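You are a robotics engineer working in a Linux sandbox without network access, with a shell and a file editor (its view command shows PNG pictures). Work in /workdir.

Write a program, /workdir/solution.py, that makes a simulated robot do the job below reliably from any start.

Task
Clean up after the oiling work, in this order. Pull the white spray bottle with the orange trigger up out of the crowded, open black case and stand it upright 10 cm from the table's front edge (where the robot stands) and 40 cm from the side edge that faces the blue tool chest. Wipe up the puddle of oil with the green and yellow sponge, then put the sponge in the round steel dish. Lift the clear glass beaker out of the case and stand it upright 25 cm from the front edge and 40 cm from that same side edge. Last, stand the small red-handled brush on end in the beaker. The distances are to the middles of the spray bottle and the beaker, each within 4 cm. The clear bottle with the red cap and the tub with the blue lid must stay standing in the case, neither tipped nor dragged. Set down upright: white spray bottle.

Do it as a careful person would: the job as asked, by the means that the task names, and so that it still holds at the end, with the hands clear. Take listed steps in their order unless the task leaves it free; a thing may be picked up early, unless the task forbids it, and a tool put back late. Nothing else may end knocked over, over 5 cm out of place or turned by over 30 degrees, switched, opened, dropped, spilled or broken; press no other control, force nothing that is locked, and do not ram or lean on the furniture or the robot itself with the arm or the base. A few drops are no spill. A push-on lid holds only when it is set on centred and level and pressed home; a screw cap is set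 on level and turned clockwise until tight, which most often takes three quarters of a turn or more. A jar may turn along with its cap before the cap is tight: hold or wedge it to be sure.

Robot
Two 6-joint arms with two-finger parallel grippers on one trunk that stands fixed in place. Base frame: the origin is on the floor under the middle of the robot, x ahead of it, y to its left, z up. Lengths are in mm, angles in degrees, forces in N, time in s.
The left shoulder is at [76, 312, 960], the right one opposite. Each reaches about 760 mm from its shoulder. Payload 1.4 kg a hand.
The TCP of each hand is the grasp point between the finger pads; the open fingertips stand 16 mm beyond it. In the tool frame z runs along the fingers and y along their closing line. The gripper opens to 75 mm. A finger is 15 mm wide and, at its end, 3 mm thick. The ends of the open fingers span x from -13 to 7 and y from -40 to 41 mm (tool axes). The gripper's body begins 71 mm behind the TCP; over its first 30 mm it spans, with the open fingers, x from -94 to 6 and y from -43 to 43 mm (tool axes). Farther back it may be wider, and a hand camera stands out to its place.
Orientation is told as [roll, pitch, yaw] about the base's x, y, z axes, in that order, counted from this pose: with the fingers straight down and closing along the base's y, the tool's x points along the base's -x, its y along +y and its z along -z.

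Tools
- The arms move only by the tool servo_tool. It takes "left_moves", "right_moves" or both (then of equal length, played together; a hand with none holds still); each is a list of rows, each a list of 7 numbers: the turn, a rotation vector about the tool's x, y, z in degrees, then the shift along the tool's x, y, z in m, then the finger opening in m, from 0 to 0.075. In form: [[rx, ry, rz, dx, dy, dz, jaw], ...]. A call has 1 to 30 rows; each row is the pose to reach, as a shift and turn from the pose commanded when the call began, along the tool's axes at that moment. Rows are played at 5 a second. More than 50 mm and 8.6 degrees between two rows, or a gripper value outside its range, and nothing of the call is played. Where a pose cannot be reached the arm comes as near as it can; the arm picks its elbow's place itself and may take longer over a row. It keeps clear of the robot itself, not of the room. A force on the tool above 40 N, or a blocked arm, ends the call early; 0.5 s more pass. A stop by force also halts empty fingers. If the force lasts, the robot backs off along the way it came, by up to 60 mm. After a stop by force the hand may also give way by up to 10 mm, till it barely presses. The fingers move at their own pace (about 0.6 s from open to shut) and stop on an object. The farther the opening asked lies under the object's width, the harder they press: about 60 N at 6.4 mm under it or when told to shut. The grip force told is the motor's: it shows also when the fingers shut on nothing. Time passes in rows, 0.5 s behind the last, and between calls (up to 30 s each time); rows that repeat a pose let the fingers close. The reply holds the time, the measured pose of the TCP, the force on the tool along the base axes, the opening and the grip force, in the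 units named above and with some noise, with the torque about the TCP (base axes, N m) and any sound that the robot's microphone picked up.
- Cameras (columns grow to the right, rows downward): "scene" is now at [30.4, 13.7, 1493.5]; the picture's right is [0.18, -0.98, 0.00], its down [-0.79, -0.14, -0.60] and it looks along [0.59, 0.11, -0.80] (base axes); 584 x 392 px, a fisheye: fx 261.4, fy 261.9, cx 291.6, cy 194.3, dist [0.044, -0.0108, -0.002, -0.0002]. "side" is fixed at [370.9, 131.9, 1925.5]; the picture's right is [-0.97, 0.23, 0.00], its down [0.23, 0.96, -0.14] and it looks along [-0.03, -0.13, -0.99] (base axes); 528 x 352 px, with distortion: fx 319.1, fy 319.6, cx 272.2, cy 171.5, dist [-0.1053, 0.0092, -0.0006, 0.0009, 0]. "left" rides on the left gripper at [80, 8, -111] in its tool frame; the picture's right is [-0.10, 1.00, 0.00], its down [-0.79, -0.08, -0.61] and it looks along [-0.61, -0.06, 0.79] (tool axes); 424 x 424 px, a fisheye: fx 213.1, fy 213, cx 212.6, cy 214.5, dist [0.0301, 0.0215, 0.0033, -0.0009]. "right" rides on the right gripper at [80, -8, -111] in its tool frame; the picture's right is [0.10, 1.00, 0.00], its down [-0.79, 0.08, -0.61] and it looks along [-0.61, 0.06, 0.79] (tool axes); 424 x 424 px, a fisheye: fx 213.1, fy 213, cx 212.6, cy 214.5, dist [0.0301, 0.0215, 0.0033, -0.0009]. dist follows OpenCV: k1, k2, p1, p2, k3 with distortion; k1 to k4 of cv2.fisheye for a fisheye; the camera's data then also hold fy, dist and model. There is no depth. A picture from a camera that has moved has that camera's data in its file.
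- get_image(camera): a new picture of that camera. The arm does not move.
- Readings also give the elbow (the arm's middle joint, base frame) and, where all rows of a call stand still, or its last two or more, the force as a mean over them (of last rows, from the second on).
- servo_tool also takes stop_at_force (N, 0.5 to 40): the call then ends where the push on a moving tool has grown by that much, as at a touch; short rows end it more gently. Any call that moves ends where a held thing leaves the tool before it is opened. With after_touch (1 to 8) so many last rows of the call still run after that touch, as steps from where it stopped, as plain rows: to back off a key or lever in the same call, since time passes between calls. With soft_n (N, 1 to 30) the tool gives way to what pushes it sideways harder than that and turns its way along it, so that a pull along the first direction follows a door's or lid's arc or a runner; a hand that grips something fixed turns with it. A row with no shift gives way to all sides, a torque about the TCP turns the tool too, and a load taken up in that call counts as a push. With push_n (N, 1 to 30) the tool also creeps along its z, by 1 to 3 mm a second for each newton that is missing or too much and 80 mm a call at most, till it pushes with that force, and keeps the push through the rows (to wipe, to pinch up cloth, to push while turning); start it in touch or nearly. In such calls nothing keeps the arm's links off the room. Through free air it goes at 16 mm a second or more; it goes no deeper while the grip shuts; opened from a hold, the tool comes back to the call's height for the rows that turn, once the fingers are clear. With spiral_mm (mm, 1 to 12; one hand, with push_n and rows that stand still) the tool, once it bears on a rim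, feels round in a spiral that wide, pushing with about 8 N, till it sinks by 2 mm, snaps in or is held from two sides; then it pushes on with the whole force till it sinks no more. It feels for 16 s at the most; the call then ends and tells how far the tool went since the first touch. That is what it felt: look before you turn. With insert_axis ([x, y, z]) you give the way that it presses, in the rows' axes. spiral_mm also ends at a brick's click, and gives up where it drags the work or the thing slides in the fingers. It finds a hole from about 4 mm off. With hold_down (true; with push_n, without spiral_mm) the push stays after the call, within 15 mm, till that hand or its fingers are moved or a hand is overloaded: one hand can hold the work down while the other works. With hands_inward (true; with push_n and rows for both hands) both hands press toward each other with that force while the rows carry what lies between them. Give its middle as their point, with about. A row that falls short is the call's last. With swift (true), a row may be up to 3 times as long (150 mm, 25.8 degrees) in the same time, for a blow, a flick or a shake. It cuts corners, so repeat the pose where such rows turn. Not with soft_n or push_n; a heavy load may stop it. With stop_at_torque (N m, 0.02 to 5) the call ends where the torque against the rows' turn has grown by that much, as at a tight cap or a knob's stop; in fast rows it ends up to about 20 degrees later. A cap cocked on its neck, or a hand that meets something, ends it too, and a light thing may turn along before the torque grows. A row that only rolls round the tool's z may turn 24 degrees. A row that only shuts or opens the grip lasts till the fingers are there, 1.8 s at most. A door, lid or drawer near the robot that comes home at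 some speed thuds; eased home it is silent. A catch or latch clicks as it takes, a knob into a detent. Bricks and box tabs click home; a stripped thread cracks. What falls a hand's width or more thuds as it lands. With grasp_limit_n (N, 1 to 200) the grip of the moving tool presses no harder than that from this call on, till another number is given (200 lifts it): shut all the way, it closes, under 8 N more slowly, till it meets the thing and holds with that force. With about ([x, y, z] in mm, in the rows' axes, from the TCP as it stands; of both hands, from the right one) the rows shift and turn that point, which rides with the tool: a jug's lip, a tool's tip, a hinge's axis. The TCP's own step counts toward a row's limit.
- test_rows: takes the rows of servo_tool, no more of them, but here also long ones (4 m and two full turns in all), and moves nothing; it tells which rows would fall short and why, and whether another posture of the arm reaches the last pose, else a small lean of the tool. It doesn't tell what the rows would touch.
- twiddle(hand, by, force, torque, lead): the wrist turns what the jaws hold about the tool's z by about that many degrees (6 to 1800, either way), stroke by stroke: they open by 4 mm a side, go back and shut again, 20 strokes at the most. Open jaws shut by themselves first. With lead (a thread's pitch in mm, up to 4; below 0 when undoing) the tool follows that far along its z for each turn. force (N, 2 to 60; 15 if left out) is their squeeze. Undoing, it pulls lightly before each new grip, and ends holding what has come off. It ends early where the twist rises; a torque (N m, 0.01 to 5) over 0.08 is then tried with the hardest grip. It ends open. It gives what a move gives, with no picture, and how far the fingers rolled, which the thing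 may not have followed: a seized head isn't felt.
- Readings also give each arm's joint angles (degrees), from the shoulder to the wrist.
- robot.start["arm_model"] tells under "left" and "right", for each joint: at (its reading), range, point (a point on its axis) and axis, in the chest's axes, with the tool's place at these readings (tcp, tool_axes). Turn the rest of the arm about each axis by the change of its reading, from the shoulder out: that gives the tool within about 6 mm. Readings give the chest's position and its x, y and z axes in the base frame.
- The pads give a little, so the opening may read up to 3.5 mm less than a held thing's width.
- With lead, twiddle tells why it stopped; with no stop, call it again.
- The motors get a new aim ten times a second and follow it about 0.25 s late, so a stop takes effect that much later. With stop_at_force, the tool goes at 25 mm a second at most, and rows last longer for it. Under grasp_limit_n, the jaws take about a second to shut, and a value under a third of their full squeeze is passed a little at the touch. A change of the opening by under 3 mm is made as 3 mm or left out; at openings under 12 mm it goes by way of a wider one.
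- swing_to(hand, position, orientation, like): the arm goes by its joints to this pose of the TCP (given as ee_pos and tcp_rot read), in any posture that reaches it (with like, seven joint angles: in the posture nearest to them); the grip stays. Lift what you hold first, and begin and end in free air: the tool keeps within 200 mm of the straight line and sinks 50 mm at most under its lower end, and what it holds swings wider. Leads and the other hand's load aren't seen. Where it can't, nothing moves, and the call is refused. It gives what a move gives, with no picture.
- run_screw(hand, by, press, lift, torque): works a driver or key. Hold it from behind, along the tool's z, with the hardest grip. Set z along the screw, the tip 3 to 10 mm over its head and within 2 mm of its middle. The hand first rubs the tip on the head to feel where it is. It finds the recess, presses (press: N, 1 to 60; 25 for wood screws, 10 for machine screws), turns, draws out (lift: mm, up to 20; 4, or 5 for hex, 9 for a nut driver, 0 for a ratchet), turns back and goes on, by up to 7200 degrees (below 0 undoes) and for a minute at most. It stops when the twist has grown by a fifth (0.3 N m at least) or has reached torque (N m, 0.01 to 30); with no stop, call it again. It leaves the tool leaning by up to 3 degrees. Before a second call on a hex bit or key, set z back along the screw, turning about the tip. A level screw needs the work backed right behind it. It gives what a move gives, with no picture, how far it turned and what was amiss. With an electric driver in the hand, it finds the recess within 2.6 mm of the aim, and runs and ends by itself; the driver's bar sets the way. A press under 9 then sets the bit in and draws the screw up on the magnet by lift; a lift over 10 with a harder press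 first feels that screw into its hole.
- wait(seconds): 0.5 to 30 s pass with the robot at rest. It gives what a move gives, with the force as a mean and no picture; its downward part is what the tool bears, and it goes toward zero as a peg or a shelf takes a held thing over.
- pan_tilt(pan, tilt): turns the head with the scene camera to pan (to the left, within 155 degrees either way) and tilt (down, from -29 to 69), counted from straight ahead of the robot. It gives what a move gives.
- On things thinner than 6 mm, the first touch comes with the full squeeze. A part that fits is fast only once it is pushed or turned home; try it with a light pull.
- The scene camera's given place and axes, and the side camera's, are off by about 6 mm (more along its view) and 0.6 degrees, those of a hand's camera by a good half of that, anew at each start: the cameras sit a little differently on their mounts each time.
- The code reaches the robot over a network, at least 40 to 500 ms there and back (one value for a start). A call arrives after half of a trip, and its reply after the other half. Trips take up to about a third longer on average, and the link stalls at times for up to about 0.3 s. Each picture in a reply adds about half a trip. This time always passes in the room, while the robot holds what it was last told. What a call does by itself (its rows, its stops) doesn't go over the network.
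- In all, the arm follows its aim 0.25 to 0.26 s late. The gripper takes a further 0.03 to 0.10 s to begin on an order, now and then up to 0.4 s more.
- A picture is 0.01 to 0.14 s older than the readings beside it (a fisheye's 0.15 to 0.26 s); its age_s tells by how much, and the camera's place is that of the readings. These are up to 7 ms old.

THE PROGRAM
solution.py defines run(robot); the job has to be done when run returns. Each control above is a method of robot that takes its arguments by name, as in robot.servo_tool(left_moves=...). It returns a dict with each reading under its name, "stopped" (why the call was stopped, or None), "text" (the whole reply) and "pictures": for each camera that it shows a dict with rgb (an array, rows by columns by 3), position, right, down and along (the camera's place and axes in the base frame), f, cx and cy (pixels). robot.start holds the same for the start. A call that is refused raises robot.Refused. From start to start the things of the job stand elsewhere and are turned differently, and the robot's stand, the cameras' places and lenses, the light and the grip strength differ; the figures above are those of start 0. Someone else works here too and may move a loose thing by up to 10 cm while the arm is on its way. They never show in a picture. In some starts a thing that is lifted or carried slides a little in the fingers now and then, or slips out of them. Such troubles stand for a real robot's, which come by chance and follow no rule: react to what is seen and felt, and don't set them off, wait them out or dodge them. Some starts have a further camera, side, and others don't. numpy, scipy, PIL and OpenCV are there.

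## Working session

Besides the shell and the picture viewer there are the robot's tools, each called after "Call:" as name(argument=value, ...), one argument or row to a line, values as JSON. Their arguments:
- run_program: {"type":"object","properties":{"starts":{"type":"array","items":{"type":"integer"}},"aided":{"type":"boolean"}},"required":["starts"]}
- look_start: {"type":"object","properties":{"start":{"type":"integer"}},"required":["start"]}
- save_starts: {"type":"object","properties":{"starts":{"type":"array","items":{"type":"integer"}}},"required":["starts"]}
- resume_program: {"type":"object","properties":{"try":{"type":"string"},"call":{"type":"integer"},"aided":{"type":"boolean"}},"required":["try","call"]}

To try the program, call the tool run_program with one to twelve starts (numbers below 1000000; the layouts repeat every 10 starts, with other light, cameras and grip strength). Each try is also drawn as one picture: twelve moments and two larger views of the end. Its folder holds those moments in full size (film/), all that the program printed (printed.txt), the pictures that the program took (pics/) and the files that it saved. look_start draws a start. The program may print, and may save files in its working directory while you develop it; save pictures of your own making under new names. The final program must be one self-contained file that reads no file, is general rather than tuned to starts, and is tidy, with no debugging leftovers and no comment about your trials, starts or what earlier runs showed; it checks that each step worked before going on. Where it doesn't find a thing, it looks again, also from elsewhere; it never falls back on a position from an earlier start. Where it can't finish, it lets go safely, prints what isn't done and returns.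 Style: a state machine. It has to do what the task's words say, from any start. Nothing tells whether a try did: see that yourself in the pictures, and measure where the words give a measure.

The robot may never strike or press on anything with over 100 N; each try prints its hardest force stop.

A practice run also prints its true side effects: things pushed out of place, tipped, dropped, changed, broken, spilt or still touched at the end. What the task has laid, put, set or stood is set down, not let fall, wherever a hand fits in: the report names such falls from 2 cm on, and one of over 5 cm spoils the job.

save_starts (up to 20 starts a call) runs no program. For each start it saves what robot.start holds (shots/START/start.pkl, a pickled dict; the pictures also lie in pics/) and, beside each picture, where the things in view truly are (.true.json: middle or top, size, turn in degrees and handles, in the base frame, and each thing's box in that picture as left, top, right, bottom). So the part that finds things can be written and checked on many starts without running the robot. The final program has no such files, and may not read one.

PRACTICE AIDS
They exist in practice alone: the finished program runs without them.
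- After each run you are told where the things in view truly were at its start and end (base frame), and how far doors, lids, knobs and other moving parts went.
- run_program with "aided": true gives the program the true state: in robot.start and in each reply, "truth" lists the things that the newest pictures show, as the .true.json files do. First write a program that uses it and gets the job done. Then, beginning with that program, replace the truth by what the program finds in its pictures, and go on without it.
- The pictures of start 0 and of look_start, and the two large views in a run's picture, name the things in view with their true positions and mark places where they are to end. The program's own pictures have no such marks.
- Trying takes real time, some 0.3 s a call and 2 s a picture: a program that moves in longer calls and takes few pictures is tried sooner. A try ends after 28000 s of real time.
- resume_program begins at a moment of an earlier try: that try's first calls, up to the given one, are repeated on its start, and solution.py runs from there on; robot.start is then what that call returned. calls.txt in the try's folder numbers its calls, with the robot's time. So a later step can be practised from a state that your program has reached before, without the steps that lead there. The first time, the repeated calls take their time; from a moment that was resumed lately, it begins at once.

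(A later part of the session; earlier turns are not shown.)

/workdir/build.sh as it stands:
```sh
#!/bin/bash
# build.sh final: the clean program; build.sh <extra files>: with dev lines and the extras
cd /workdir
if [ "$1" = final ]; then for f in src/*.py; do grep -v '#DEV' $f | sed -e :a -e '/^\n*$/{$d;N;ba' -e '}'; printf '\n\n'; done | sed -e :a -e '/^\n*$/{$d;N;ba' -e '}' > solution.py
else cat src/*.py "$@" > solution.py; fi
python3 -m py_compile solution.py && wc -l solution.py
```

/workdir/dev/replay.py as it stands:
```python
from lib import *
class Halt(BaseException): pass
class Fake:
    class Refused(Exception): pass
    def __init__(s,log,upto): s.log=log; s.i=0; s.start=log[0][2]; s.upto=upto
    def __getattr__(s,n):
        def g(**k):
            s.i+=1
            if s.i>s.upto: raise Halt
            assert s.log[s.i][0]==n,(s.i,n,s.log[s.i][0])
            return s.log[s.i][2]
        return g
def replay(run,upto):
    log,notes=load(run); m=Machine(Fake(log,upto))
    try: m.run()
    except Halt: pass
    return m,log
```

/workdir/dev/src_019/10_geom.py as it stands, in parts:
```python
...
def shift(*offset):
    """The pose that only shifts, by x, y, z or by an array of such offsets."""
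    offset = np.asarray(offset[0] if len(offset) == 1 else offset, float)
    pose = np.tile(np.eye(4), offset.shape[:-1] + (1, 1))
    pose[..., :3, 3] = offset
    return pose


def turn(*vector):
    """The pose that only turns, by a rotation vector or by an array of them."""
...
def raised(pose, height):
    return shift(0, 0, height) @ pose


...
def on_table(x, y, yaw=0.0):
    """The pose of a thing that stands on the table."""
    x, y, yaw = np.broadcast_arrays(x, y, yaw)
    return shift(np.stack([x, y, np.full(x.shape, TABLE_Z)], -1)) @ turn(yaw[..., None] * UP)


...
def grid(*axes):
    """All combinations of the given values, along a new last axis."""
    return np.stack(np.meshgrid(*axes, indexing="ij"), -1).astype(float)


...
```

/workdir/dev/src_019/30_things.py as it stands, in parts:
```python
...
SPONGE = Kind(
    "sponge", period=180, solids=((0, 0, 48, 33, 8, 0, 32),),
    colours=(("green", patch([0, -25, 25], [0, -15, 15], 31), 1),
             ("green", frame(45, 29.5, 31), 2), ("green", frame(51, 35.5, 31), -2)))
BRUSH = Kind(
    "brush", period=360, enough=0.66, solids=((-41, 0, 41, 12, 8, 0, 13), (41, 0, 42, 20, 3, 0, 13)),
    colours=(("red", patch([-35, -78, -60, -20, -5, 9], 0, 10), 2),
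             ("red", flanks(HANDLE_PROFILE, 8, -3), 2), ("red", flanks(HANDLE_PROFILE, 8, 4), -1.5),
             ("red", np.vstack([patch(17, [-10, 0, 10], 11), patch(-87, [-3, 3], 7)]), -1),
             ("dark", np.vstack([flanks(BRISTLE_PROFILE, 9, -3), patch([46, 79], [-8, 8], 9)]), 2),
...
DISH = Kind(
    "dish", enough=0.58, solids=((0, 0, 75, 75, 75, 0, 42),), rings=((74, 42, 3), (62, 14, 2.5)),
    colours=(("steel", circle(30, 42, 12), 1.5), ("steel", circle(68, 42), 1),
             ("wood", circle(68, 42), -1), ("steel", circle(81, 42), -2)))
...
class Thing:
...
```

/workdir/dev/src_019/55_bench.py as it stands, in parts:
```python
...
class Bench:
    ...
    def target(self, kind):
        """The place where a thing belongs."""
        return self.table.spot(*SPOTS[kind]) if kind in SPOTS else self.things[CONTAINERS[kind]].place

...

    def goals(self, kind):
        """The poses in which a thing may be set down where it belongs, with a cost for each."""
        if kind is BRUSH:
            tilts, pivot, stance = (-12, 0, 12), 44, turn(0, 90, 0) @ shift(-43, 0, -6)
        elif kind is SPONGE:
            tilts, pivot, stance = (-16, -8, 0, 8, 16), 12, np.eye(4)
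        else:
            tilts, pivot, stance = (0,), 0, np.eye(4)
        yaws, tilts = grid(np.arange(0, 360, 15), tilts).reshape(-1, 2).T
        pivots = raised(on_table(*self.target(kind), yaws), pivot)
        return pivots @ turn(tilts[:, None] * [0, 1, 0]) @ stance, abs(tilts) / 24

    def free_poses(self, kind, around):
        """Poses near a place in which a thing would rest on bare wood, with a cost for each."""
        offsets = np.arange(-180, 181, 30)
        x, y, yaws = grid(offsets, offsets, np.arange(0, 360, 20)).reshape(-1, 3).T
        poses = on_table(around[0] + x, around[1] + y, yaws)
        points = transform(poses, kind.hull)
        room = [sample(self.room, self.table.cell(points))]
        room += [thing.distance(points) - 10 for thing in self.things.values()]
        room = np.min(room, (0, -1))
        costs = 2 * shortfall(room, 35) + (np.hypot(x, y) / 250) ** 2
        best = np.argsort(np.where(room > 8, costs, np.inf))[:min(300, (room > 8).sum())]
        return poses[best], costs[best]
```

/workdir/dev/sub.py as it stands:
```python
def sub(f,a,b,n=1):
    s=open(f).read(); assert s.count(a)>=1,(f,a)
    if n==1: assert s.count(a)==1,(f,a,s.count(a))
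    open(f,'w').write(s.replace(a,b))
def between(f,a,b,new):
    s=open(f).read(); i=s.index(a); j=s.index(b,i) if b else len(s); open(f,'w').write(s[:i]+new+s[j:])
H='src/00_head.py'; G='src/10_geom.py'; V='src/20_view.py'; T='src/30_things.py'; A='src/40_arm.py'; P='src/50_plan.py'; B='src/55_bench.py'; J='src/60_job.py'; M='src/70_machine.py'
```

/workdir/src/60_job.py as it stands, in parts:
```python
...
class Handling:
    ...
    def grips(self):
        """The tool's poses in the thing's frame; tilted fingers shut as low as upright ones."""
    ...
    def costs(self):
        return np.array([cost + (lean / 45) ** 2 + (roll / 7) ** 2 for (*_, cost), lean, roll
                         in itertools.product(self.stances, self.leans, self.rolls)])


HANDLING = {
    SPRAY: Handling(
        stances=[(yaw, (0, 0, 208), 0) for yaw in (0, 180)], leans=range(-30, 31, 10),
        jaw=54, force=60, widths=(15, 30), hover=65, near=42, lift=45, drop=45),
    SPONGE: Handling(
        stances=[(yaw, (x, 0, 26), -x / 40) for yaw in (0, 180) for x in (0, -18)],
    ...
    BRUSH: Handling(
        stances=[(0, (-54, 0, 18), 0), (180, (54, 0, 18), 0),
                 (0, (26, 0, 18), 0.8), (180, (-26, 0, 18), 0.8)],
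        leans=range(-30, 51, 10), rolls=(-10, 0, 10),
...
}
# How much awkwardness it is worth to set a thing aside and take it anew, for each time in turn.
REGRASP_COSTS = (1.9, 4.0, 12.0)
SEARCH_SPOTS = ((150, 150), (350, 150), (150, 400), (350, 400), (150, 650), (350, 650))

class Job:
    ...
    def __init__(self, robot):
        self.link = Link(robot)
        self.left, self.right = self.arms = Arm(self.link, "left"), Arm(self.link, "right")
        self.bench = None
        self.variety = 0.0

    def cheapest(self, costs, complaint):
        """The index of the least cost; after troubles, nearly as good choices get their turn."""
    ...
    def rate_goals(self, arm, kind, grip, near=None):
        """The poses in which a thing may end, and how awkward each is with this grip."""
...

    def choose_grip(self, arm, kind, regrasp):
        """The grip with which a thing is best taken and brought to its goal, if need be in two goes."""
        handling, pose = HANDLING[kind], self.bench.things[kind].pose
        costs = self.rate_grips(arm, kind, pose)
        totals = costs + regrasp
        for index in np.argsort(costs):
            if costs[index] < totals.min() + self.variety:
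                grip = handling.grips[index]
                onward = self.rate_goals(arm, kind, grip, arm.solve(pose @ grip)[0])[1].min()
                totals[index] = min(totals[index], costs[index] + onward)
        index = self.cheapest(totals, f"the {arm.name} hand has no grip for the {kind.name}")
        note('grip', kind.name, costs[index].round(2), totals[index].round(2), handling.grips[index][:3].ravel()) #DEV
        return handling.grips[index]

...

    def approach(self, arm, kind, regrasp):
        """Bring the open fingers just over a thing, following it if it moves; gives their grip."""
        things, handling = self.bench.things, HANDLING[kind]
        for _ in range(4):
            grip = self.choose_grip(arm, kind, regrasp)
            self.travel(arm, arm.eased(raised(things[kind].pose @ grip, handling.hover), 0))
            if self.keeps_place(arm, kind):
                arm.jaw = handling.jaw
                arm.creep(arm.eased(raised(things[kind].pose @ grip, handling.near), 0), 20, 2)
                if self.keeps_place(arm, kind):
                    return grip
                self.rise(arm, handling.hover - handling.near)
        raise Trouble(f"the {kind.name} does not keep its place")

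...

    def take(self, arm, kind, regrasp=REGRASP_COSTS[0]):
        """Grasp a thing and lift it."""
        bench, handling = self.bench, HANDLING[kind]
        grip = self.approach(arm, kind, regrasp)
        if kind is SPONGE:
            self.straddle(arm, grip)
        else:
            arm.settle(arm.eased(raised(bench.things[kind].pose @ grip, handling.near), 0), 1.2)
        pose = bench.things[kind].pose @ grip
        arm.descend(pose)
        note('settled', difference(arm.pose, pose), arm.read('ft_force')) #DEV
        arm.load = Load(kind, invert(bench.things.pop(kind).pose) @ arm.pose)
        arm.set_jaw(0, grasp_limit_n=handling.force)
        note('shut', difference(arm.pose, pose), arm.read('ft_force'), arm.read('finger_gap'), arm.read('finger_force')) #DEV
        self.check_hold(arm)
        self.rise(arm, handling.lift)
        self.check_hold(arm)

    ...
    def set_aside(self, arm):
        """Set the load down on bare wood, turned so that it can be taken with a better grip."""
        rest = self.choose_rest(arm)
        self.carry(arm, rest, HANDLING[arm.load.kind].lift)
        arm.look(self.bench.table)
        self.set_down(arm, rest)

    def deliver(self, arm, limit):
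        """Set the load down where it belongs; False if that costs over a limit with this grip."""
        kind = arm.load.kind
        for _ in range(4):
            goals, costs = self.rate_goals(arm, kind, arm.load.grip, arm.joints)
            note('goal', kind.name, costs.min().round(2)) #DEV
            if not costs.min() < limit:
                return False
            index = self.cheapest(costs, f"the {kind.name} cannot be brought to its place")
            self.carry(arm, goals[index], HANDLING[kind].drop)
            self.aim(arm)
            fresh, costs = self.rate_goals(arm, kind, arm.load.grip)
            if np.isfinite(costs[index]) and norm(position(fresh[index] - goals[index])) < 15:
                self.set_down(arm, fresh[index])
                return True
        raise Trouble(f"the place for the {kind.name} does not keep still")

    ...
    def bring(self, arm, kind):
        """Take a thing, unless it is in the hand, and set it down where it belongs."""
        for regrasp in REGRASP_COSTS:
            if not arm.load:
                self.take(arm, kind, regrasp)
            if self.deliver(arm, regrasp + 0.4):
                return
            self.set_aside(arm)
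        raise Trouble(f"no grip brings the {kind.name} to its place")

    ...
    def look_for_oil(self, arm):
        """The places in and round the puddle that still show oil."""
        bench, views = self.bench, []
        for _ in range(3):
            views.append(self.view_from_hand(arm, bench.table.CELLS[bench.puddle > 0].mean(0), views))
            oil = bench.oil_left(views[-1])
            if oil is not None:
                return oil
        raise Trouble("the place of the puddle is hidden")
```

```bash
cd /workdir && export OMP_NUM_THREADS=1 OPENBLAS_NUM_THREADS=1 && grep -v -E ' way | look |   at' runs/020_start116/debug.txt | cut -c1-170 | sed -n '22,200p'; cat dev/tr.py
```

```text
21 sight spray bottle 0.89 [400.  191.3] 89.0 err [ -1.4 -12.9  -1.4]
28 settled [-0.   0.2 -0.1  0.5 -0.3 -0.6] [5.1 0.3 1.8]
29 shut [-0.   0.3 -0.1 -0.3 -0.1 -1.9] [ 3.8 -1.   0.4] 24.0 53.3
32 goal spray bottle 0.16
43 down 9.0 [-0.5 -0.5  0.1 -0.5 -0.1 -2.1] [ 5.6 -5.1  0.2]
50 sight spray bottle 0.93 [402.7  11.1] 104.0 err [-0.7 -7.3 -0.2]
50 STATE WIPE 89
55 sight sponge 0.88 [ 445.1 -287.9] 134.0 err [-2.7 -3.2  0. ]
55 grip sponge 0.0 1.9 [ 1. -0. -0.  4. -0. -1.  0. -0. -0.  0. -1. 26.]
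58 sight sponge 0.92 [ 444.7 -287.2] 134.0 err [-3.  -2.5  0. ]
61 sight sponge 0.92 [ 444.5 -287. ] 133.0 err [-3.2 -2.4  0. ]
61 straddle [0.  0.5]
77 settled [-0.3  0.3  0.  -0.8  0.4 -1.1] [ 2.  -0.6  2. ]
78 shut [-0.3  0.3  0.  -1.1  0.2 -1.4] [ 1.5 -0.9  1.8] 41.0 7.2
81 wipe 0.06
92 down 9.6 [ 0.3  0.   0.2  0.3  1.6 -4.8] [ 0.  -0.5 10.9]
147 oil 0 1.0
147 STATE SPONGE 237
147 goal sponge inf
147 rest 2.16 [ 459.6 -203.3  740. ] 180.0
158 down 8.8 [ 0.   0.2  0.  -0.4  0.4  0.6] [-0.9  0.9  4.3]
165 grip sponge 0.89 2.47 [ 0.9 -0.  -0.5 21.5 -0.  -1.   0.  -0.  -0.5  0.  -0.9 26.9]
168 sight sponge 0.85 [ 453.9 -204.3] 0.0 err [-5.8 -2.8 -0. ]
171 sight sponge 0.72 [ 450.7 -202.9] 1.0 err [-9.  -1.4 -0. ]
171 straddle [0. 0.]
188 settled [ 0.2 -0.2 -0.2  0.7  0.2  0.4] [-1.2  0.1  1.3]
189 shut [ 0.4 -0.7 -0.3  2.5  0.1  1. ] [-1.6  0.4  1.9] 29.5 7.4
192 TROUBLE a move of the right arm was stopped: stopped in row 4 (right hand): the held thing left the tool; the commanded pose is now the measured one 
192 STATE RECOVER 311
198 STATE SPONGE 320
201 sight dish 0.65 [ 735.  -311.3] 0.0 err [-8.  -2.4  0. ]
202 sponge in dish 0.0
205 sight sponge 0.87 [ 449.  -238.9] 178.0 err [-2.1 -2.3  0. ]
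208 sight sponge 0.84 [ 449.  -238.5] 177.0 err [-2.1 -1.9  0. ]
208 grip sponge 0.05 1.95 [ 1.  -0.  -0.2  3.9 -0.  -1.   0.  -0.  -0.2  0.  -1.  26.8]
211 sight sponge 0.89 [ 448.6 -239.7] -3.0 err [-2.5 -3.1 -0. ]
214 sight sponge 0.9 [ 447.5 -239.3] -3.0 err [-3.6 -2.7 -0. ]
214 straddle [0. 0.]
230 settled [-0.2 -0.  -0.1  0.5  0.3  0.2] [0.  0.4 2.3]
231 shut [-0.  -0.   0.   0.9 -0.4 -0.4] [1.2 0.2 3.1] 36.5 7.5
234 goal sponge inf
234 rest 1.85 [ 447.1 -236.8  740. ] 180.0
248 down 9.5 [ 0.1 -0.4 -0.1  2.1  0.2 -7.7] [-4.4 -1.3 13. ]
255 grip sponge 0.44 2.26 [ 0.9 -0.  -0.5  3.5 -0.  -1.   0.  -0.  -0.5  0.  -0.9 26.9]
258 sight sponge 0.88 [ 448.2 -236. ] 1.0 err [-5.8 -2.4  0. ]
261 sight sponge 0.79 [ 445.6 -237.2] -180.0 err [-8.5 -3.6  0. ]
261 straddle [0. 0.]
280 settled [-0.3  0.4  0.  -0.4  0.4 -0.2] [-3.4  0.4  1.8]
281 shut [ 0.1 -0.7 -0.2  5.7 -0.4  2.2] [-2.1  0.5  2.8] 29.8 7.0
284 goal sponge 1.87
289 sight dish 0.54 [ 744.4 -311.1] 0.0 err [ 1.4 -2.2  0. ]
289 goal sponge inf
289 rest 2.83 [ 582.5 -252.5  740. ] 160.0
301 down 10.4 [-0.1 -0.6  0.2  2.4  0.3  2.8] [-0.9  1.1  6.4]
308 grip sponge 0.89 2.39 [ 0.9 -0.  -0.5 21.5 -0.  -1.   0.  -0.  -0.5  0.  -0.9 26.9]
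311 sight sponge 0.88 [ 580.5 -251.7] 162.0 err [-6.8 -0.8  0. ]
314 sight sponge 0.74 [ 578.9 -249.3] -14.0 err [-8.4  1.6 -0. ]
314 straddle [0. 0.]
330 settled [-0.1 -0.1  0.2  0.4  0.6  0.4] [ 0.  -0.8  1.5]
331 shut [-0.2 -0.2  0.4  1.2 -0.4 -0.7] [-2.2 -0.3  3.2] 31.4 7.6
334 goal sponge 1.48
339 sight dish 0.55 [ 733.9 -312.4] 0.0 err [-9.1 -3.5  0. ]
351 down 16.3 [-0.1 -0.8  0.1  2.6 -0.1  8.2] [-5.3  0.6  2.9]
359 sight sponge 0.69 [ 729.4 -314.3] -8.0 err [-16.7  -1.5  -0. ]
359 sponge in dish 0.46
359 STATE BEAKER 566
365 sight beaker 0.57 [487.5 131.4] 0.0 err [-1.7 -2.5 -0. ]
365 grip beaker 0.71 0.99 [ -0.8   0.3   0.5 -12.1   0.2   1.   -0.1 -31.9  -0.5   0.   -0.9  86.9]
367 sight beaker 0.53 [486.7 130.4] 0.0 err [-2.4 -3.5 -0. ]
373 sight beaker 0.58 [486.4 130.7] 0.0 err [-2.8 -3.2 -0. ]
380 settled [ 0.  -0.1 -0.1 -0.1 -0.4 -0.3] [-0.5  0.9  0.9]
381 shut [ 0.  -0.2  0.2  0.7 -0.2 -1.3] [-2.4  3.   1.1] 4.1 31.9
384 goal beaker 0.26
394 down 8.9 [-0.3 -0.5  0.1  1.9 -1.5  0.3] [ 6.6 -2.1  4. ]
402 sight beaker 0.63 [553.7  13.3] 0.0 err [ 1.  -4.7 -0. ]
402 STATE BRUSH 639
407 sight brush 0.97 [ 543.1 -124.6] -16.0 err [-7.5 -4.3 -0.6]
407 grip brush 0.05 1.95 [ -1.    0.    0.2 -57.9   0.    1.    0.    0.   -0.2   0.   -1.   18.8]
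412 sight brush 0.92 [ 543.  -124.5] -15.0 err [-7.6 -4.1  0.5]
415 sight brush 0.92 [ 545.6 -124.5] -16.0 err [-5.  -4.1 -0.2]
423 settled [ 0.2  0.  -0.1  1.   0.3 -2.3] [ 4.   2.9 -0.8]
424 shut [ 0.1  0.1 -0.1 -0.3 -0.  -3.1] [ 3.7  1.4 -0.3] 21.8 41.6
427 goal brush inf
427 rest 0.24 [ 543.8 -215.3  740. ] -59.999999999999986
441 down 7.6 [-0.1 -0.   0.  -0.1 -0.1 -1.4] [-4.1 -0.8  4.2]
447 grip brush 0.2 0.77 [  0.9  -0.    0.3 -50.2  -0.   -1.   -0.    0.    0.3   0.   -0.9  19.4]
451 sight brush 0.99 [ 544.  -215.8] -60.0 err [-3.9 -1.4  0.3]
454 sight brush 0.99 [ 544.5 -215.4] -60.0 err [-3.3 -1.  -0.1]
460 settled [-0.1 -0.   0.  -0.1 -0.2 -0.1] [-3.  -2.   1.4]
461 TROUBLE a move of the right arm was stopped: stopped in row 1 (right hand): the held thing left the tool; the commanded pose is now the measured one 
461 STATE RECOVER 746
466 STATE BRUSH 754
469 sight beaker 0.61 [551.9  14.4] 0.0 err [-0.9 -3.6 -0. ]
472 sight brush 0.99 [ 551.2 -217.1] -57.0 err [-3.6 -4.8 -0.4]
472 grip brush 0.05 0.83 [  1.   -0.    0.2 -50.1  -0.   -1.   -0.    0.    0.2   0.   -1.   19. ]
477 sight brush 0.99 [ 550.5 -212.6] -57.0 err [-4.2 -0.3 -0.4]
480 sight brush 0.99 [ 551.2 -212.4] -57.0 err [-3.6 -0.1 -0.4]
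486 settled [-0.   0.   0.1  0.   0.2 -1.2] [-0.2 -0.9  1.8]
487 shut [-0.   0.2 -0.  -0.2 -0.4 -1.9] [ 0.1 -0.3  0.8] 22.1 42.4
490 goal brush 0.82
497 sight beaker 0.59 [552.6  14. ] 0.0 err [-0.2 -4.  -0. ]
500 held 0.68 [-0.  -0.3 -0.   0.8 -0.7 -2.2]
514 down 9.4 [ 0.6 -0.6  0.2  1.   0.7 -1.5] [-2.5 -0.3  3.3]
525 sight beaker 0.55 [552.7  15.2] 0.0 err [-0.1 -2.8 -0. ]
525 brush stands 49
525 STATE INSPECT 869
527 sight dish 0.55 [ 739.1 -310.5] 0.0 err [-4.  -1.6  0. ]
527 sight spray bottle 0.85 [400.4   7.5] 111.0 err [ -3.  -11.    6.1]
527 sponge in dish 0.59
527 oil 0 1.0
from lib import *
run,a,b,arm,name=sys.argv[1],int(sys.argv[2]),int(sys.argv[3]),sys.argv[4],sys.argv[5]
log,notes=load(run)
for i in range(a,min(b+1,len(log))):
    n,k,r=log[i]
    if n!='servo_tool': continue
    t=[t for t in r.get('truth') or [] if t['name']==name]; t=t[0] if t else {}
    I=lambda v: np.round(v).astype(int).tolist()
    print(i,round(r['t']),[len(v) for kk,v in k.items() if 'moves' in kk][0],I(r[arm+'_ee_pos']),I(r[arm+'_tcp_rot']),'F',I(r[arm+'_ft_force']),'gap',r[arm+'_finger_gap'],round(r[arm+'_finger_force']),'|',t and I(t['centre']),t.get('yaw'),t.get('tilt'),t.get('foot_top_z',t.get('top_z')),(r.get('stopped') or '')[:20],r.get('sound',''))
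```

View /workdir/runs/020_start116/film.png

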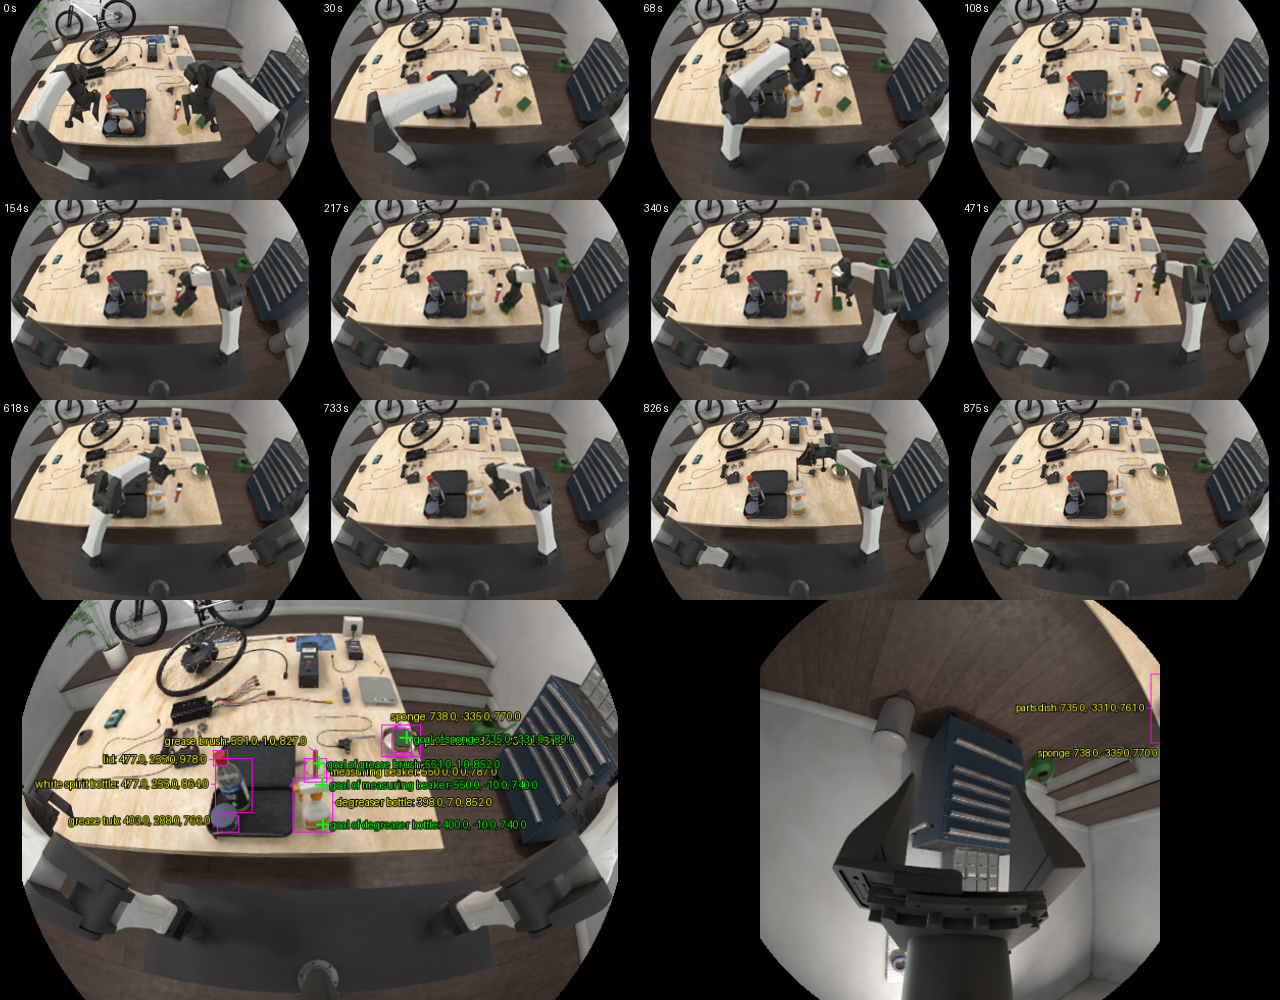

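```bash
cd /workdir && export OMP_NUM_THREADS=1 OPENBLAS_NUM_THREADS=1 && python3 dev/tr.py 020_start116 186 196 right sponge; python3 dev/tr.py 020_start116 458 465 right 'grease brush'; for s in 111 113 119; do n=$(grep TROUBLE runs/020_start$s/debug.txt | head -1 | cut -d' ' -f1); echo $s; python3 dev/tr.py 020_start$s $((n-5)) $((n+2)) right 'grease brush'; done; for r in runs/01[4-9]_* runs/020_*; do grep -H 'held thing left' $r/printed.txt | cut -c1-120; done
```

```text
186 298 2 [426, -226, 776] [1, -29, -1] F [1, 2, -1] gap 74.9 0 | [453, -221, 756] None None 772.0  
187 299 2 [429, -223, 777] [1, -29, -1] F [-1, -1, 2] gap 74.9 0 | [453, -221, 756] None None 772.0  
188 300 2 [427, -223, 772] [1, -29, -1] F [-1, 0, 1] gap 74.9 0 | [453, -221, 756] None None 772.0  
189 305 5 [428, -223, 772] [1, -29, -2] F [-2, 0, 2] gap 29.5 7 | [454, -222, 757] None None 774.0  
190 307 3 [426, -223, 781] [1, -29, -1] F [2, 0, -2] gap 26.2 7 | [451, -223, 760] None None 780.0  
191 309 4 [423, -224, 799] [1, -28, -1] F [0, 0, -3] gap 24.5 7 | [449, -223, 777] None None 797.0  
192 311 4 [430, -222, 820] [1, -30, -2] F [1, 0, -1] gap 9.6 0 | [444, -255, 756] None None 772.0 stopped in row 4 (ri 
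193 313 5 [430, -222, 820] [1, -30, -2] F [0, -1, 0] gap 74.9 0 | [444, -255, 756] None None 772.0  
194 314 3 [427, -223, 828] [1, -29, -2] F [0, 0, -2] gap 74.9 0 | [444, -255, 756] None None 772.0  
195 316 4 [431, -223, 848] [1, -30, -2] F [0, 0, -3] gap 74.9 0 | [444, -255, 756] None None 772.0  
196 317 3 [431, -222, 862] [1, -30, -2] F [0, 0, -2] gap 74.9 0 | [444, -255, 756] None None 772.0  
458 742 3 [519, -185, 782] [0, 19, 118] F [-1, -1, 1] gap 51.1 0 | [541, -234, 746] -61.0 0 [740.0, 753.0]  
459 743 4 [515, -187, 763] [1, 19, 118] F [-3, -1, 2] gap 51.1 0 | [541, -234, 746] -61.0 0 [740.0, 753.0]  
460 744 2 [515, -187, 763] [1, 19, 118] F [-3, -2, 1] gap 51.1 0 | [541, -234, 746] -61.0 0 [740.0, 753.0]  
461 746 5 [518, -188, 767] [0, 20, 118] F [0, 0, 0] gap 0.0 12 | [548, -232, 746] -57.0 0 [740.0, 753.0] stopped in row 1 (ri 
462 749 5 [518, -188, 767] [0, 20, 118] F [-1, -1, 0] gap 50.6 0 | [548, -232, 746] -57.0 0 [740.0, 753.0]  
463 750 3 [513, -190, 771] [2, 20, 119] F [0, -1, -2] gap 50.6 0 | [548, -232, 746] -57.0 0 [740.0, 753.0]  
464 752 5 [520, -188, 800] [0, 20, 118] F [4, 3, -4] gap 50.6 0 | [548, -232, 746] -57.0 0 [740.0, 753.0]  
465 753 3 [518, -188, 812] [0, 20, 118] F [6, 3, -4] gap 50.6 0 | [548, -232, 746] -57.0 0 [740.0, 753.0]  
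111
215 390 3 [447, -115, 779] [-1, -24, 7] F [-2, -1, 2] gap 51.0 0 | [506, -118, 746] 7.0 0 [740.0, 753.0]  
216 392 3 [450, -113, 768] [-1, -25, 7] F [0, 0, 2] gap 51.0 0 | [506, -118, 746] 7.0 0 [740.0, 753.0]  
217 393 2 [446, -114, 764] [-1, -25, 7] F [-1, 0, 3] gap 51.0 0 | [506, -118, 746] 7.0 0 [740.0, 753.0]  
218 395 5 [447, -114, 764] [-1, -25, 7] F [-2, -1, 2] gap 22.2 50 | [506, -118, 746] 7.0 0 [740.0, 753.0]  
219 396 3 [441, -117, 767] [-1, -24, 7] F [2, 1, -4] gap 22.1 50 | [500, -121, 747] 7.0 1 [739.0, 755.0]  
220 398 5 [445, -115, 793] [-1, -25, 7] F [0, 0, -2] gap 0.0 37 | [499, -116, 746] 6.0 0 [740.0, 753.0] stopped in row 5 (ri 
221 401 5 [445, -116, 793] [-1, -25, 7] F [-1, 0, 1] gap 51.0 0 | [499, -116, 746] 6.0 0 [740.0, 753.0]  
222 402 3 [441, -119, 799] [-1, -24, 7] F [0, 0, -3] gap 51.0 0 | [499, -116, 746] 6.0 0 [740.0, 753.0]  
113
254 392 2 [400, -132, 758] [0, 11, -41] F [-1, 0, 4] gap 51.1 0 | [356, -103, 746] 142.0 0 [740.0, 753.0]  
255 393 2 [400, -132, 758] [0, 11, -41] F [0, -1, 4] gap 51.1 0 | [356, -103, 746] 142.0 0 [740.0, 753.0]  
256 394 2 [399, -132, 758] [0, 11, -41] F [0, 0, 6] gap 50.8 0 | [356, -103, 746] 142.0 0 [740.0, 753.0]  
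257 397 5 [398, -132, 758] [0, 12, -41] F [-2, -1, 5] gap 22.3 43 | [356, -102, 746] 144.0 0 [740.0, 753.0]  
258 398 3 [390, -134, 760] [-2, 13, -42] F [5, 1, 0] gap 22.3 44 | [347, -105, 748] 144.0 2 [739.0, 756.0]  
259 401 5 [392, -134, 784] [-1, 12, -42] F [1, 0, 0] gap 0.0 2 | [348, -106, 746] 142.0 0 [740.0, 753.0] stopped in row 5 (ri 
260 403 5 [392, -134, 784] [-1, 12, -42] F [-1, 0, 1] gap 51.1 0 | [348, -106, 746] 142.0 0 [740.0, 753.0]  
261 404 3 [388, -135, 792] [-2, 13, -42] F [0, 0, -2] gap 51.1 0 | [348, -106, 746] 142.0 0 [740.0, 753.0]  
119
255 442 3 [397, -214, 757] [-2, 12, -54] F [-4, -2, 3] gap 51.1 0 | [374, -174, 746] 122.0 0 [740.0, 753.0]  
256 444 2 [398, -214, 757] [-2, 12, -54] F [-1, 1, 4] gap 51.1 0 | [374, -174, 746] 122.0 0 [740.0, 753.0]  
257 446 5 [397, -214, 757] [-2, 12, -54] F [-2, -2, 4] gap 22.0 40 | [374, -173, 746] 122.0 0 [740.0, 753.0]  
258 448 3 [394, -214, 759] [-3, 12, -54] F [3, -1, -2] gap 22.0 40 | [371, -173, 748] 122.0 1 [741.0, 755.0]  
259 450 5 [397, -214, 786] [-2, 12, -54] F [2, -1, -2] gap 22.0 39 | [374, -173, 775] 122.0 0 [769.0, 781.0]  
260 451 3 [395, -214, 801] [-2, 12, -54] F [0, 0, -1] gap 0.6 0 | [374, -179, 746] 122.0 0 [740.0, 753.0] stopped in row 3 (ri 
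261 454 5 [395, -214, 801] [-2, 12, -54] F [-1, 0, 0] gap 50.8 0 | [374, -179, 746] 122.0 0 [740.0, 753.0]  
262 455 3 [391, -215, 810] [-3, 12, -55] F [0, 0, -2] gap 50.8 0 | [374, -179, 746] 122.0 0 [740.0, 753.0]  
runs/017_start102/printed.txt:Trying to stand the brush in the beaker: a move of the right arm was stopped: stopped in r
runs/017_start89/printed.txt:Trying to stand the brush in the beaker: a move of the right arm was stopped: stopped in ro
runs/019_start75/printed.txt:Trying to stand the brush in the beaker: a move of the right arm was stopped: stopped in ro
runs/020_start111/printed.txt:Trying to stand the brush in the beaker: a move of the right arm was stopped: stopped in r
runs/020_start113/printed.txt:Trying to stand the brush in the beaker: a move of the right arm was stopped: stopped in r
runs/020_start116/printed.txt:Trying to put the sponge in the dish: a move of the right arm was stopped: stopped in row 
runs/020_start116/printed.txt:Trying to stand the brush in the beaker: a move of the right arm was stopped: stopped in r
runs/020_start119/printed.txt:Trying to stand the brush in the beaker: a move of the right arm was stopped: stopped in r
```

```bash
cd /workdir && export OMP_NUM_THREADS=1 OPENBLAS_NUM_THREADS=1 && for r in runs/01[5679]_* runs/020_*; do echo -n "$(basename $r | sed 's/_start/:/') "; grep -E '^[0-9]+ (STATE|rest)' $r/debug.txt | awk '{if($2=="STATE")s=$3; else printf "%s ", s}'; echo -n '| '; done; echo; cat > dev/t_far.py <<'E'
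from replay import *
m,log=replay('020_start116',147)
job=m.job; arm=job.right; b=job.bench; h=HANDLING[SPONGE]
print(arm.calibration.state)
for x,y in ((700,-311),(720,-311),(743,-311),(760,-311),(780,-311),(800,-311),(820,-311),(740,-150),(760,-150),(780,-150)):
    b.things[DISH]=Thing(DISH,on_table(x,y))
    c=np.array([job.rate_goals(arm,SPONGE,g)[1].min() for g in h.grips[:28]])
    print(x,y,c[6:14].round(1),c[20:28].round(1))
E
python3 dev/t_far.py
```

```text
017:102 BRUSH | 017:106 BRUSH | 017:46 SPONGE BRUSH | 017:48 | 017:49 BRUSH | 017:57 BRUSH | 017:72 BRUSH | 017:81 | 017:89 BRUSH | 017:95 BRUSH | 019:51 BRUSH | 019:53 BRUSH | 019:54 BRUSH | 019:55 BRUSH | 019:58 BRUSH | 019:59 BRUSH | 019:70 | 019:72 BRUSH | 019:75 BRUSH | 019:77 BRUSH | 020:110 | 020:111 | 020:112 BRUSH | 020:113 BRUSH | 020:114 BRUSH | 020:115 BRUSH | 020:116 SPONGE SPONGE SPONGE BRUSH | 020:117 BRUSH | 020:118 SPONGE BRUSH | 020:119 BRUSH | 
[ 0.5 -0.8  1.1 -0.5  0.3 -1.3  0.1 -0.8  0.1  7.4 14.7 -7.4 -0.  -0.3  0.1 -3.2 -3.3 -5.8]
700 -311 [inf inf 1.5 0.8 0.8 0.4 0.5 0.1] [inf 1.7 0.9 0.7 0.5 0.3 0.1 0. ]
720 -311 [inf inf inf 1.5 1.  1.  0.8 0.5] [inf inf 1.6 0.9 1.  0.5 0.5 0.1]
743 -311 [inf inf inf inf 1.9 1.9 1.5 2. ] [inf inf inf inf 1.3 1.2 1.  0.7]
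760 -311 [inf inf inf inf inf 2.7 inf 2.6] [inf inf inf inf 2.1 2.4 1.6 inf]
780 -311 [inf inf inf inf inf inf inf inf] [inf inf inf inf inf 3.4 inf inf]
800 -311 [inf inf inf inf inf inf inf inf] [inf inf inf inf inf inf inf inf]
820 -311 [inf inf inf inf inf inf inf inf] [inf inf inf inf inf inf inf inf]
740 -150 [inf inf inf inf inf 2.2 inf 2.3] [inf inf inf inf 1.7 2.3 1.3 inf]
760 -150 [inf inf inf inf inf inf inf inf] [inf inf inf inf inf 2.8 inf inf]
780 -150 [inf inf inf inf inf inf inf inf] [inf inf inf inf inf inf inf inf]
```

```bash
cd /workdir && export OMP_NUM_THREADS=1 OPENBLAS_NUM_THREADS=1 && cat > dev/edit1.py <<'E'
from sub import *
between(B,"    def goals(self, kind):","    def free_poses",'''    def goals(self, kind):
        """The poses in which a thing may be set down where it belongs, with a cost for each."""
        tilts, offsets, pivot, stance = (0,), (0,), 0, np.eye(4)
        if kind is BRUSH:
            tilts, pivot, stance = (-12, 0, 12), 44, turn(0, 90, 0) @ shift(-43, 0, -6)
        elif kind is SPONGE:
            tilts, offsets, pivot = (-16, -8, 0, 8, 16), (0, -9), 12
        yaws, tilts, offsets = grid(np.arange(0, 360, 15), tilts, offsets).reshape(-1, 3).T
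        x, y = self.target(kind)
        pivots = raised(on_table(x + offsets, y, yaws), pivot)
        return pivots @ turn(tilts[:, None] * [0, 1, 0]) @ stance, abs(tilts) / 24 + abs(offsets) / 25

''')
sub(J,"        self.variety = 0.0\n","        self.variety = 0.0\n        self.regrasps = Counter()\n")
sub(J,"""        for regrasp in REGRASP_COSTS:
            if not arm.load:
                self.take(arm, kind, regrasp)
            if self.deliver(arm, regrasp + 0.4):
                return
            self.set_aside(arm)
""","""        for _ in range(3):
            if not arm.load:
                self.take(arm, kind)
            if self.deliver(arm):
                return
            self.set_aside(arm)
            self.regrasps[kind] += 1
""")
sub(J,'''    def deliver(self, arm, limit):
        """Set the load down where it belongs; False if that costs over a limit with this grip."""''','''    def deliver(self, arm):
        """Set the load down where it belongs; False if it had better be taken anew for that."""''')
sub(J,"if not costs.min() < limit:","if not costs.min() < self.regrasp_cost(kind) + 0.4:")
sub(J,"def take(self, arm, kind, regrasp=REGRASP_COSTS[0]):","def take(self, arm, kind):")
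sub(J,"grip = self.approach(arm, kind, regrasp)","grip = self.approach(arm, kind)")
sub(J,"def approach(self, arm, kind, regrasp):","def approach(self, arm, kind):")
sub(J,"grip = self.choose_grip(arm, kind, regrasp)","grip = self.choose_grip(arm, kind)")
sub(J,"    def choose_grip(self, arm, kind, regrasp):",'''    def regrasp_cost(self, kind):
        """How much awkwardness it is worth to set a thing aside and take it anew."""
        return (1.9, 4.0, 12.0)[min(self.regrasps[kind], 2)]

    def choose_grip(self, arm, kind):''')
sub(J,"totals = costs + regrasp\n","totals = costs + self.regrasp_cost(kind)\n")
between(J,"# How much awkwardness it is worth to set a thing aside and take it anew, for each","SEARCH_SPOTS","")
sub(J,"""[(0, (-54, 0, 18), 0), (180, (54, 0, 18), 0),
                 (0, (26, 0, 18), 0.8), (180, (-26, 0, 18), 0.8)]""","""[(0, (-54, 0, 17), 0), (180, (54, 0, 17), 0),
                 (0, (26, 0, 17), 0.8), (180, (-26, 0, 17), 0.8)]""")
E
python3 dev/edit1.py && ./build.sh dev/wrap.py && grep -n 'REGRASP' src/*; awk 'length>100' <(grep -v '#DEV' -h src/*.py) | wc -l;  awk 'length>105' <(grep -v '#DEV' -h src/*.py); python3 -m pyflakes --version; python3 -m pylint --version
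```

```text
1965 solution.py
50
    feet = position(poses)[:, None] + radius * np.stack([beside - sight * sine, -beside - sight * sine], 1)
    scores = np.concatenate([rate(part, False) for part in np.array_split(states, 1 + len(states) // 4000)])
        return links[..., 5, :, :] @ self.tool, points, (links[..., :3, :3] @ self.axes[..., None])[..., 0]
            if CASE not in (kind, other.kind) and other is not known and {kind, other.kind} not in SHARING:
        points = transform(self.things[CASE].pose, patch(np.arange(-55, 56, 5), np.arange(-105, 106, 5), 45))
        if self.find_nearby(arm, kind) or bench.sight(kind, [self.overview()]) and self.find_nearby(arm, kind):
        planner = self.planner(arm, (kind, DISH) if kind is SPONGE else (kind,), jaw=handling.jaw, load=None)
        costs = costs + planner.rate(rests @ grip, near=arm.joints) + planner.rate(raised(rests @ grip, 28))
            corners = [(x * (-1) ** lane, y) for lane, y in enumerate(lanes) for x in (half[0], -half[0])]
python3.13: No module named pyflakes
python3.13: No module named pylint
```

```bash
cd /workdir && for f in src/*.py; do grep -v '#DEV' $f | awk -v f=$(basename $f) 'length>100{print f": "$0}'; done; python3 - <<'E'
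import re,ast,collections,glob
src=''.join(l for f in sorted(glob.glob('/workdir/src/*.py')) for l in open(f) if '#DEV' not in l)
t=ast.parse(src); words=collections.Counter(re.findall(r'\w+',src))
for n in ast.walk(t):
    if isinstance(n,(ast.FunctionDef,ast.ClassDef)) and words[n.name]<2: print('unused',n.name)
    if isinstance(n,ast.FunctionDef):
        st=collections.Counter(x.id for x in ast.walk(n) if isinstance(x,ast.Name) and isinstance(x.ctx,ast.Store))
        ld={x.id for x in ast.walk(n) if isinstance(x,ast.Name) and isinstance(x.ctx,ast.Load)}
        for a in list(st)+[a.arg for a in n.args.args]:
            if a not in ld and a not in('_','self'): print('unused local',n.name,a)
    if isinstance(n,ast.Attribute) and isinstance(n.ctx,ast.Store) and words[n.attr]<2: print('attr',n.attr)
    if isinstance(n,ast.Name) and isinstance(n.ctx,ast.Store) and n.id.isupper() and words[n.id]<2: print('const',n.id)
E
```

```text
20_view.py:         """The colour of the pale pixels on the table; their hue is read where none is overexposed."""
20_view.py:                 intact[:, 0] / intact[:, 1] * (intact[:, 2] / intact[:, 1] * wood[1] / wood[2]) ** 0.45))
20_view.py:         layers["oil"] = ramp(tinge, -0.025, -0.07) * ramp(blue, 0.03, -0.03) * ramp(light, -0.8, -0.6) \
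20_view.py:         cells, usable, reference = self.CELLS[window], (steep & self.wood)[window], self.grain[window]
20_view.py:             trust = weight[used] / (1 + (miss / 2 / scale) ** 2) ** 2 / (3.5 * widths[0] * scale) ** 2
20_view.py:         match = np.corrcoef(np.clip(seen[used], -0.04, 0.04), np.clip(known[used], -0.04, 0.04))[0, 1]
20_view.py:         return (pose, np.linalg.inv(information)) if match > 0.55 and abs(step).max() < 0.6 else None
30_things.py:     return np.vstack([patch(xs, [-half_y, half_y], z), patch([-half_x, half_x], ys, z)]) + [*centre, 0]
30_things.py:              ("pale", np.vstack([circle(1, 0, 10) * [38, 22, 0] + [0, 0, z] for z in (25, 85)]), 1.5),
30_things.py:     "brush", period=360, enough=0.66, solids=((-41, 0, 41, 12, 8, 0, 13), (41, 0, 42, 20, 3, 0, 13)),
30_things.py:     colours=(("red", circle(5, 246, 3), 1), ("red", np.vstack([circle(15, 245), circle(15, 227)]), 2),
30_things.py:     colours=(("blue", circle(15, 49, 5), 1), ("blue", circle(39, 49), 2), ("blue", circle(50, 49), -1)))
30_things.py:     seen, visible = (sample(image, pixels) * unscreened for image in (view.layers[layer], view.open))
30_things.py:     feet = position(poses)[:, None] + radius * np.stack([beside - sight * sine, -beside - sight * sine], 1)
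30_things.py:     return np.average([seen.mean(-1) + unknown * (1 - visible.mean(-1)) for _, seen, visible in cues],
30_things.py:     scores = np.concatenate([rate(part, False) for part in np.array_split(states, 1 + len(states) // 4000)])
30_things.py:         scores[(norm(states[:, :2] - first[:2]) < 15) & (abs(wrap(states[:, 2] - first[2])) < 30)] = -1
30_things.py:         fit = np.mean([outline_cue(view, poses, *part) for view in views for part in BRUSH_PARTS], 0)
40_arm.py:             points += [(x, side * (jaw / 2 + depth), z) for side in (-1, 1) for depth in (0, thickness)]
40_arm.py:     + [(-44, 0, -112, 32), (-44, 0, -150, 36), (85, 0, -116, 24), (25, 0, -118, 12), (52, 0, -118, 12)],
40_arm.py:         self.tool = chest @ shift(model["tcp"]) @ turn(rotation_vector(np.array(model["tool_axes"]).T))
40_arm.py:         return links[..., 5, :, :] @ self.tool, points, (links[..., :3, :3] @ self.axes[..., None])[..., 0]
40_arm.py:             joints = self.posture(self.azimuth(position(poses @ shift(-44, 0, -166))), 25, 90, 40, 90, 0)
40_arm.py:         effect = to_camera @ np.hstack([self._hand_effect(joints), np.kron(np.eye(2), tool[:3, :3])])
40_arm.py:         chest = shift(start["chest position"]) @ turn(rotation_vector(np.array(start["chest axes"]).T))
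40_arm.py:             rows = [[*rotation_vector(step), *position(step) / 1000, self.jaw / 1000] for step in steps]
40_arm.py:             stopped = self.link.call("servo_tool", **{f"{self.name}_moves": rows}, **options)["stopped"]
50_plan.py:         gaps += [(norm(hand[..., :3] - shoulder) - hand[..., 3] - 105).min(-1) for shoulder in SHOULDERS]
50_plan.py:             best = ((lack ** 2).mean(1) + 2 * ((bends / spread) ** 2).sum((1, 2)) + 15 * ~clear).argmin()
50_plan.py:             scatter = RANDOM.normal(size=(40, 3, len(spread))) * np.linspace(0, 1, 40)[:, None, None]
55_bench.py:             if CASE not in (kind, other.kind) and other is not known and {kind, other.kind} not in SHARING:
55_bench.py:         points = transform(self.things[CASE].pose, patch(np.arange(-55, 56, 5), np.arange(-105, 106, 5), 45))
55_bench.py:         return self.table.spot(*SPOTS[kind]) if kind in SPOTS else self.things[CONTAINERS[kind]].place
55_bench.py:         return pivots @ turn(tilts[:, None] * [0, 1, 0]) @ stance, abs(tilts) / 24 + abs(offsets) / 25
60_job.py:             poses.append(turn(0, 0, yaw) @ shift(place) @ shift(0, -sideways, -16 - lowest) @ tilted)
60_job.py:         """Go up, leaning outwards about the load's foot or the fingers where the wrist asks for it."""
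60_job.py:         costs = self.planner(arm).rate(poses, room=60 if arm.calibration.fixes else 120, working=False)
60_job.py:         self.travel(arm, poses[self.cheapest(costs, f"the {arm.name} hand has no place to look from")])
60_job.py:             views.append(self.view_from_hand(arm, transform(expected.pose, kind.hull).mean(0), views))
60_job.py:             if bench.refresh(kind, views) and (len(views) > 1 or bench.things[kind].agrees(expected)):
60_job.py:         if self.find_nearby(arm, kind) or bench.sight(kind, [self.overview()]) and self.find_nearby(arm, kind):
60_job.py:         planner = self.planner(arm, (kind, DISH) if inside else (kind,), jaw=handling.jaw, load=None)
60_job.py:         planner = self.planner(arm, (kind, DISH) if kind is SPONGE else (kind,), jaw=handling.jaw, load=None)
60_job.py:         costs = costs + planner.rate(tools, near=near) + planner.rate(raised(tools, handling.drop - 18))
60_job.py:         """The grip with which a thing is best taken and brought to its goal, if need be in two goes."""
60_job.py:         costs = costs + planner.rate(rests @ grip, near=arm.joints) + planner.rate(raised(rests @ grip, 28))
60_job.py:         index = self.cheapest(costs, f"the {arm.name} hand cannot bring the {kind.name} to its place")
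60_job.py:                 (rolled, 6, 32), (rolled, 6, 10), (rolled, -8.5, 10), (pose, -7, 5), (pose, -4, 0))])
60_job.py:             corners = [(x * (-1) ** lane, y) for lane, y in enumerate(lanes) for x in (half[0], -half[0])]
60_job.py:             views.append(self.view_from_hand(arm, bench.table.CELLS[bench.puddle > 0].mean(0), views))
unused scan_case
unused inspect
unused give_up
const SCAN_CASE
attr registered
```

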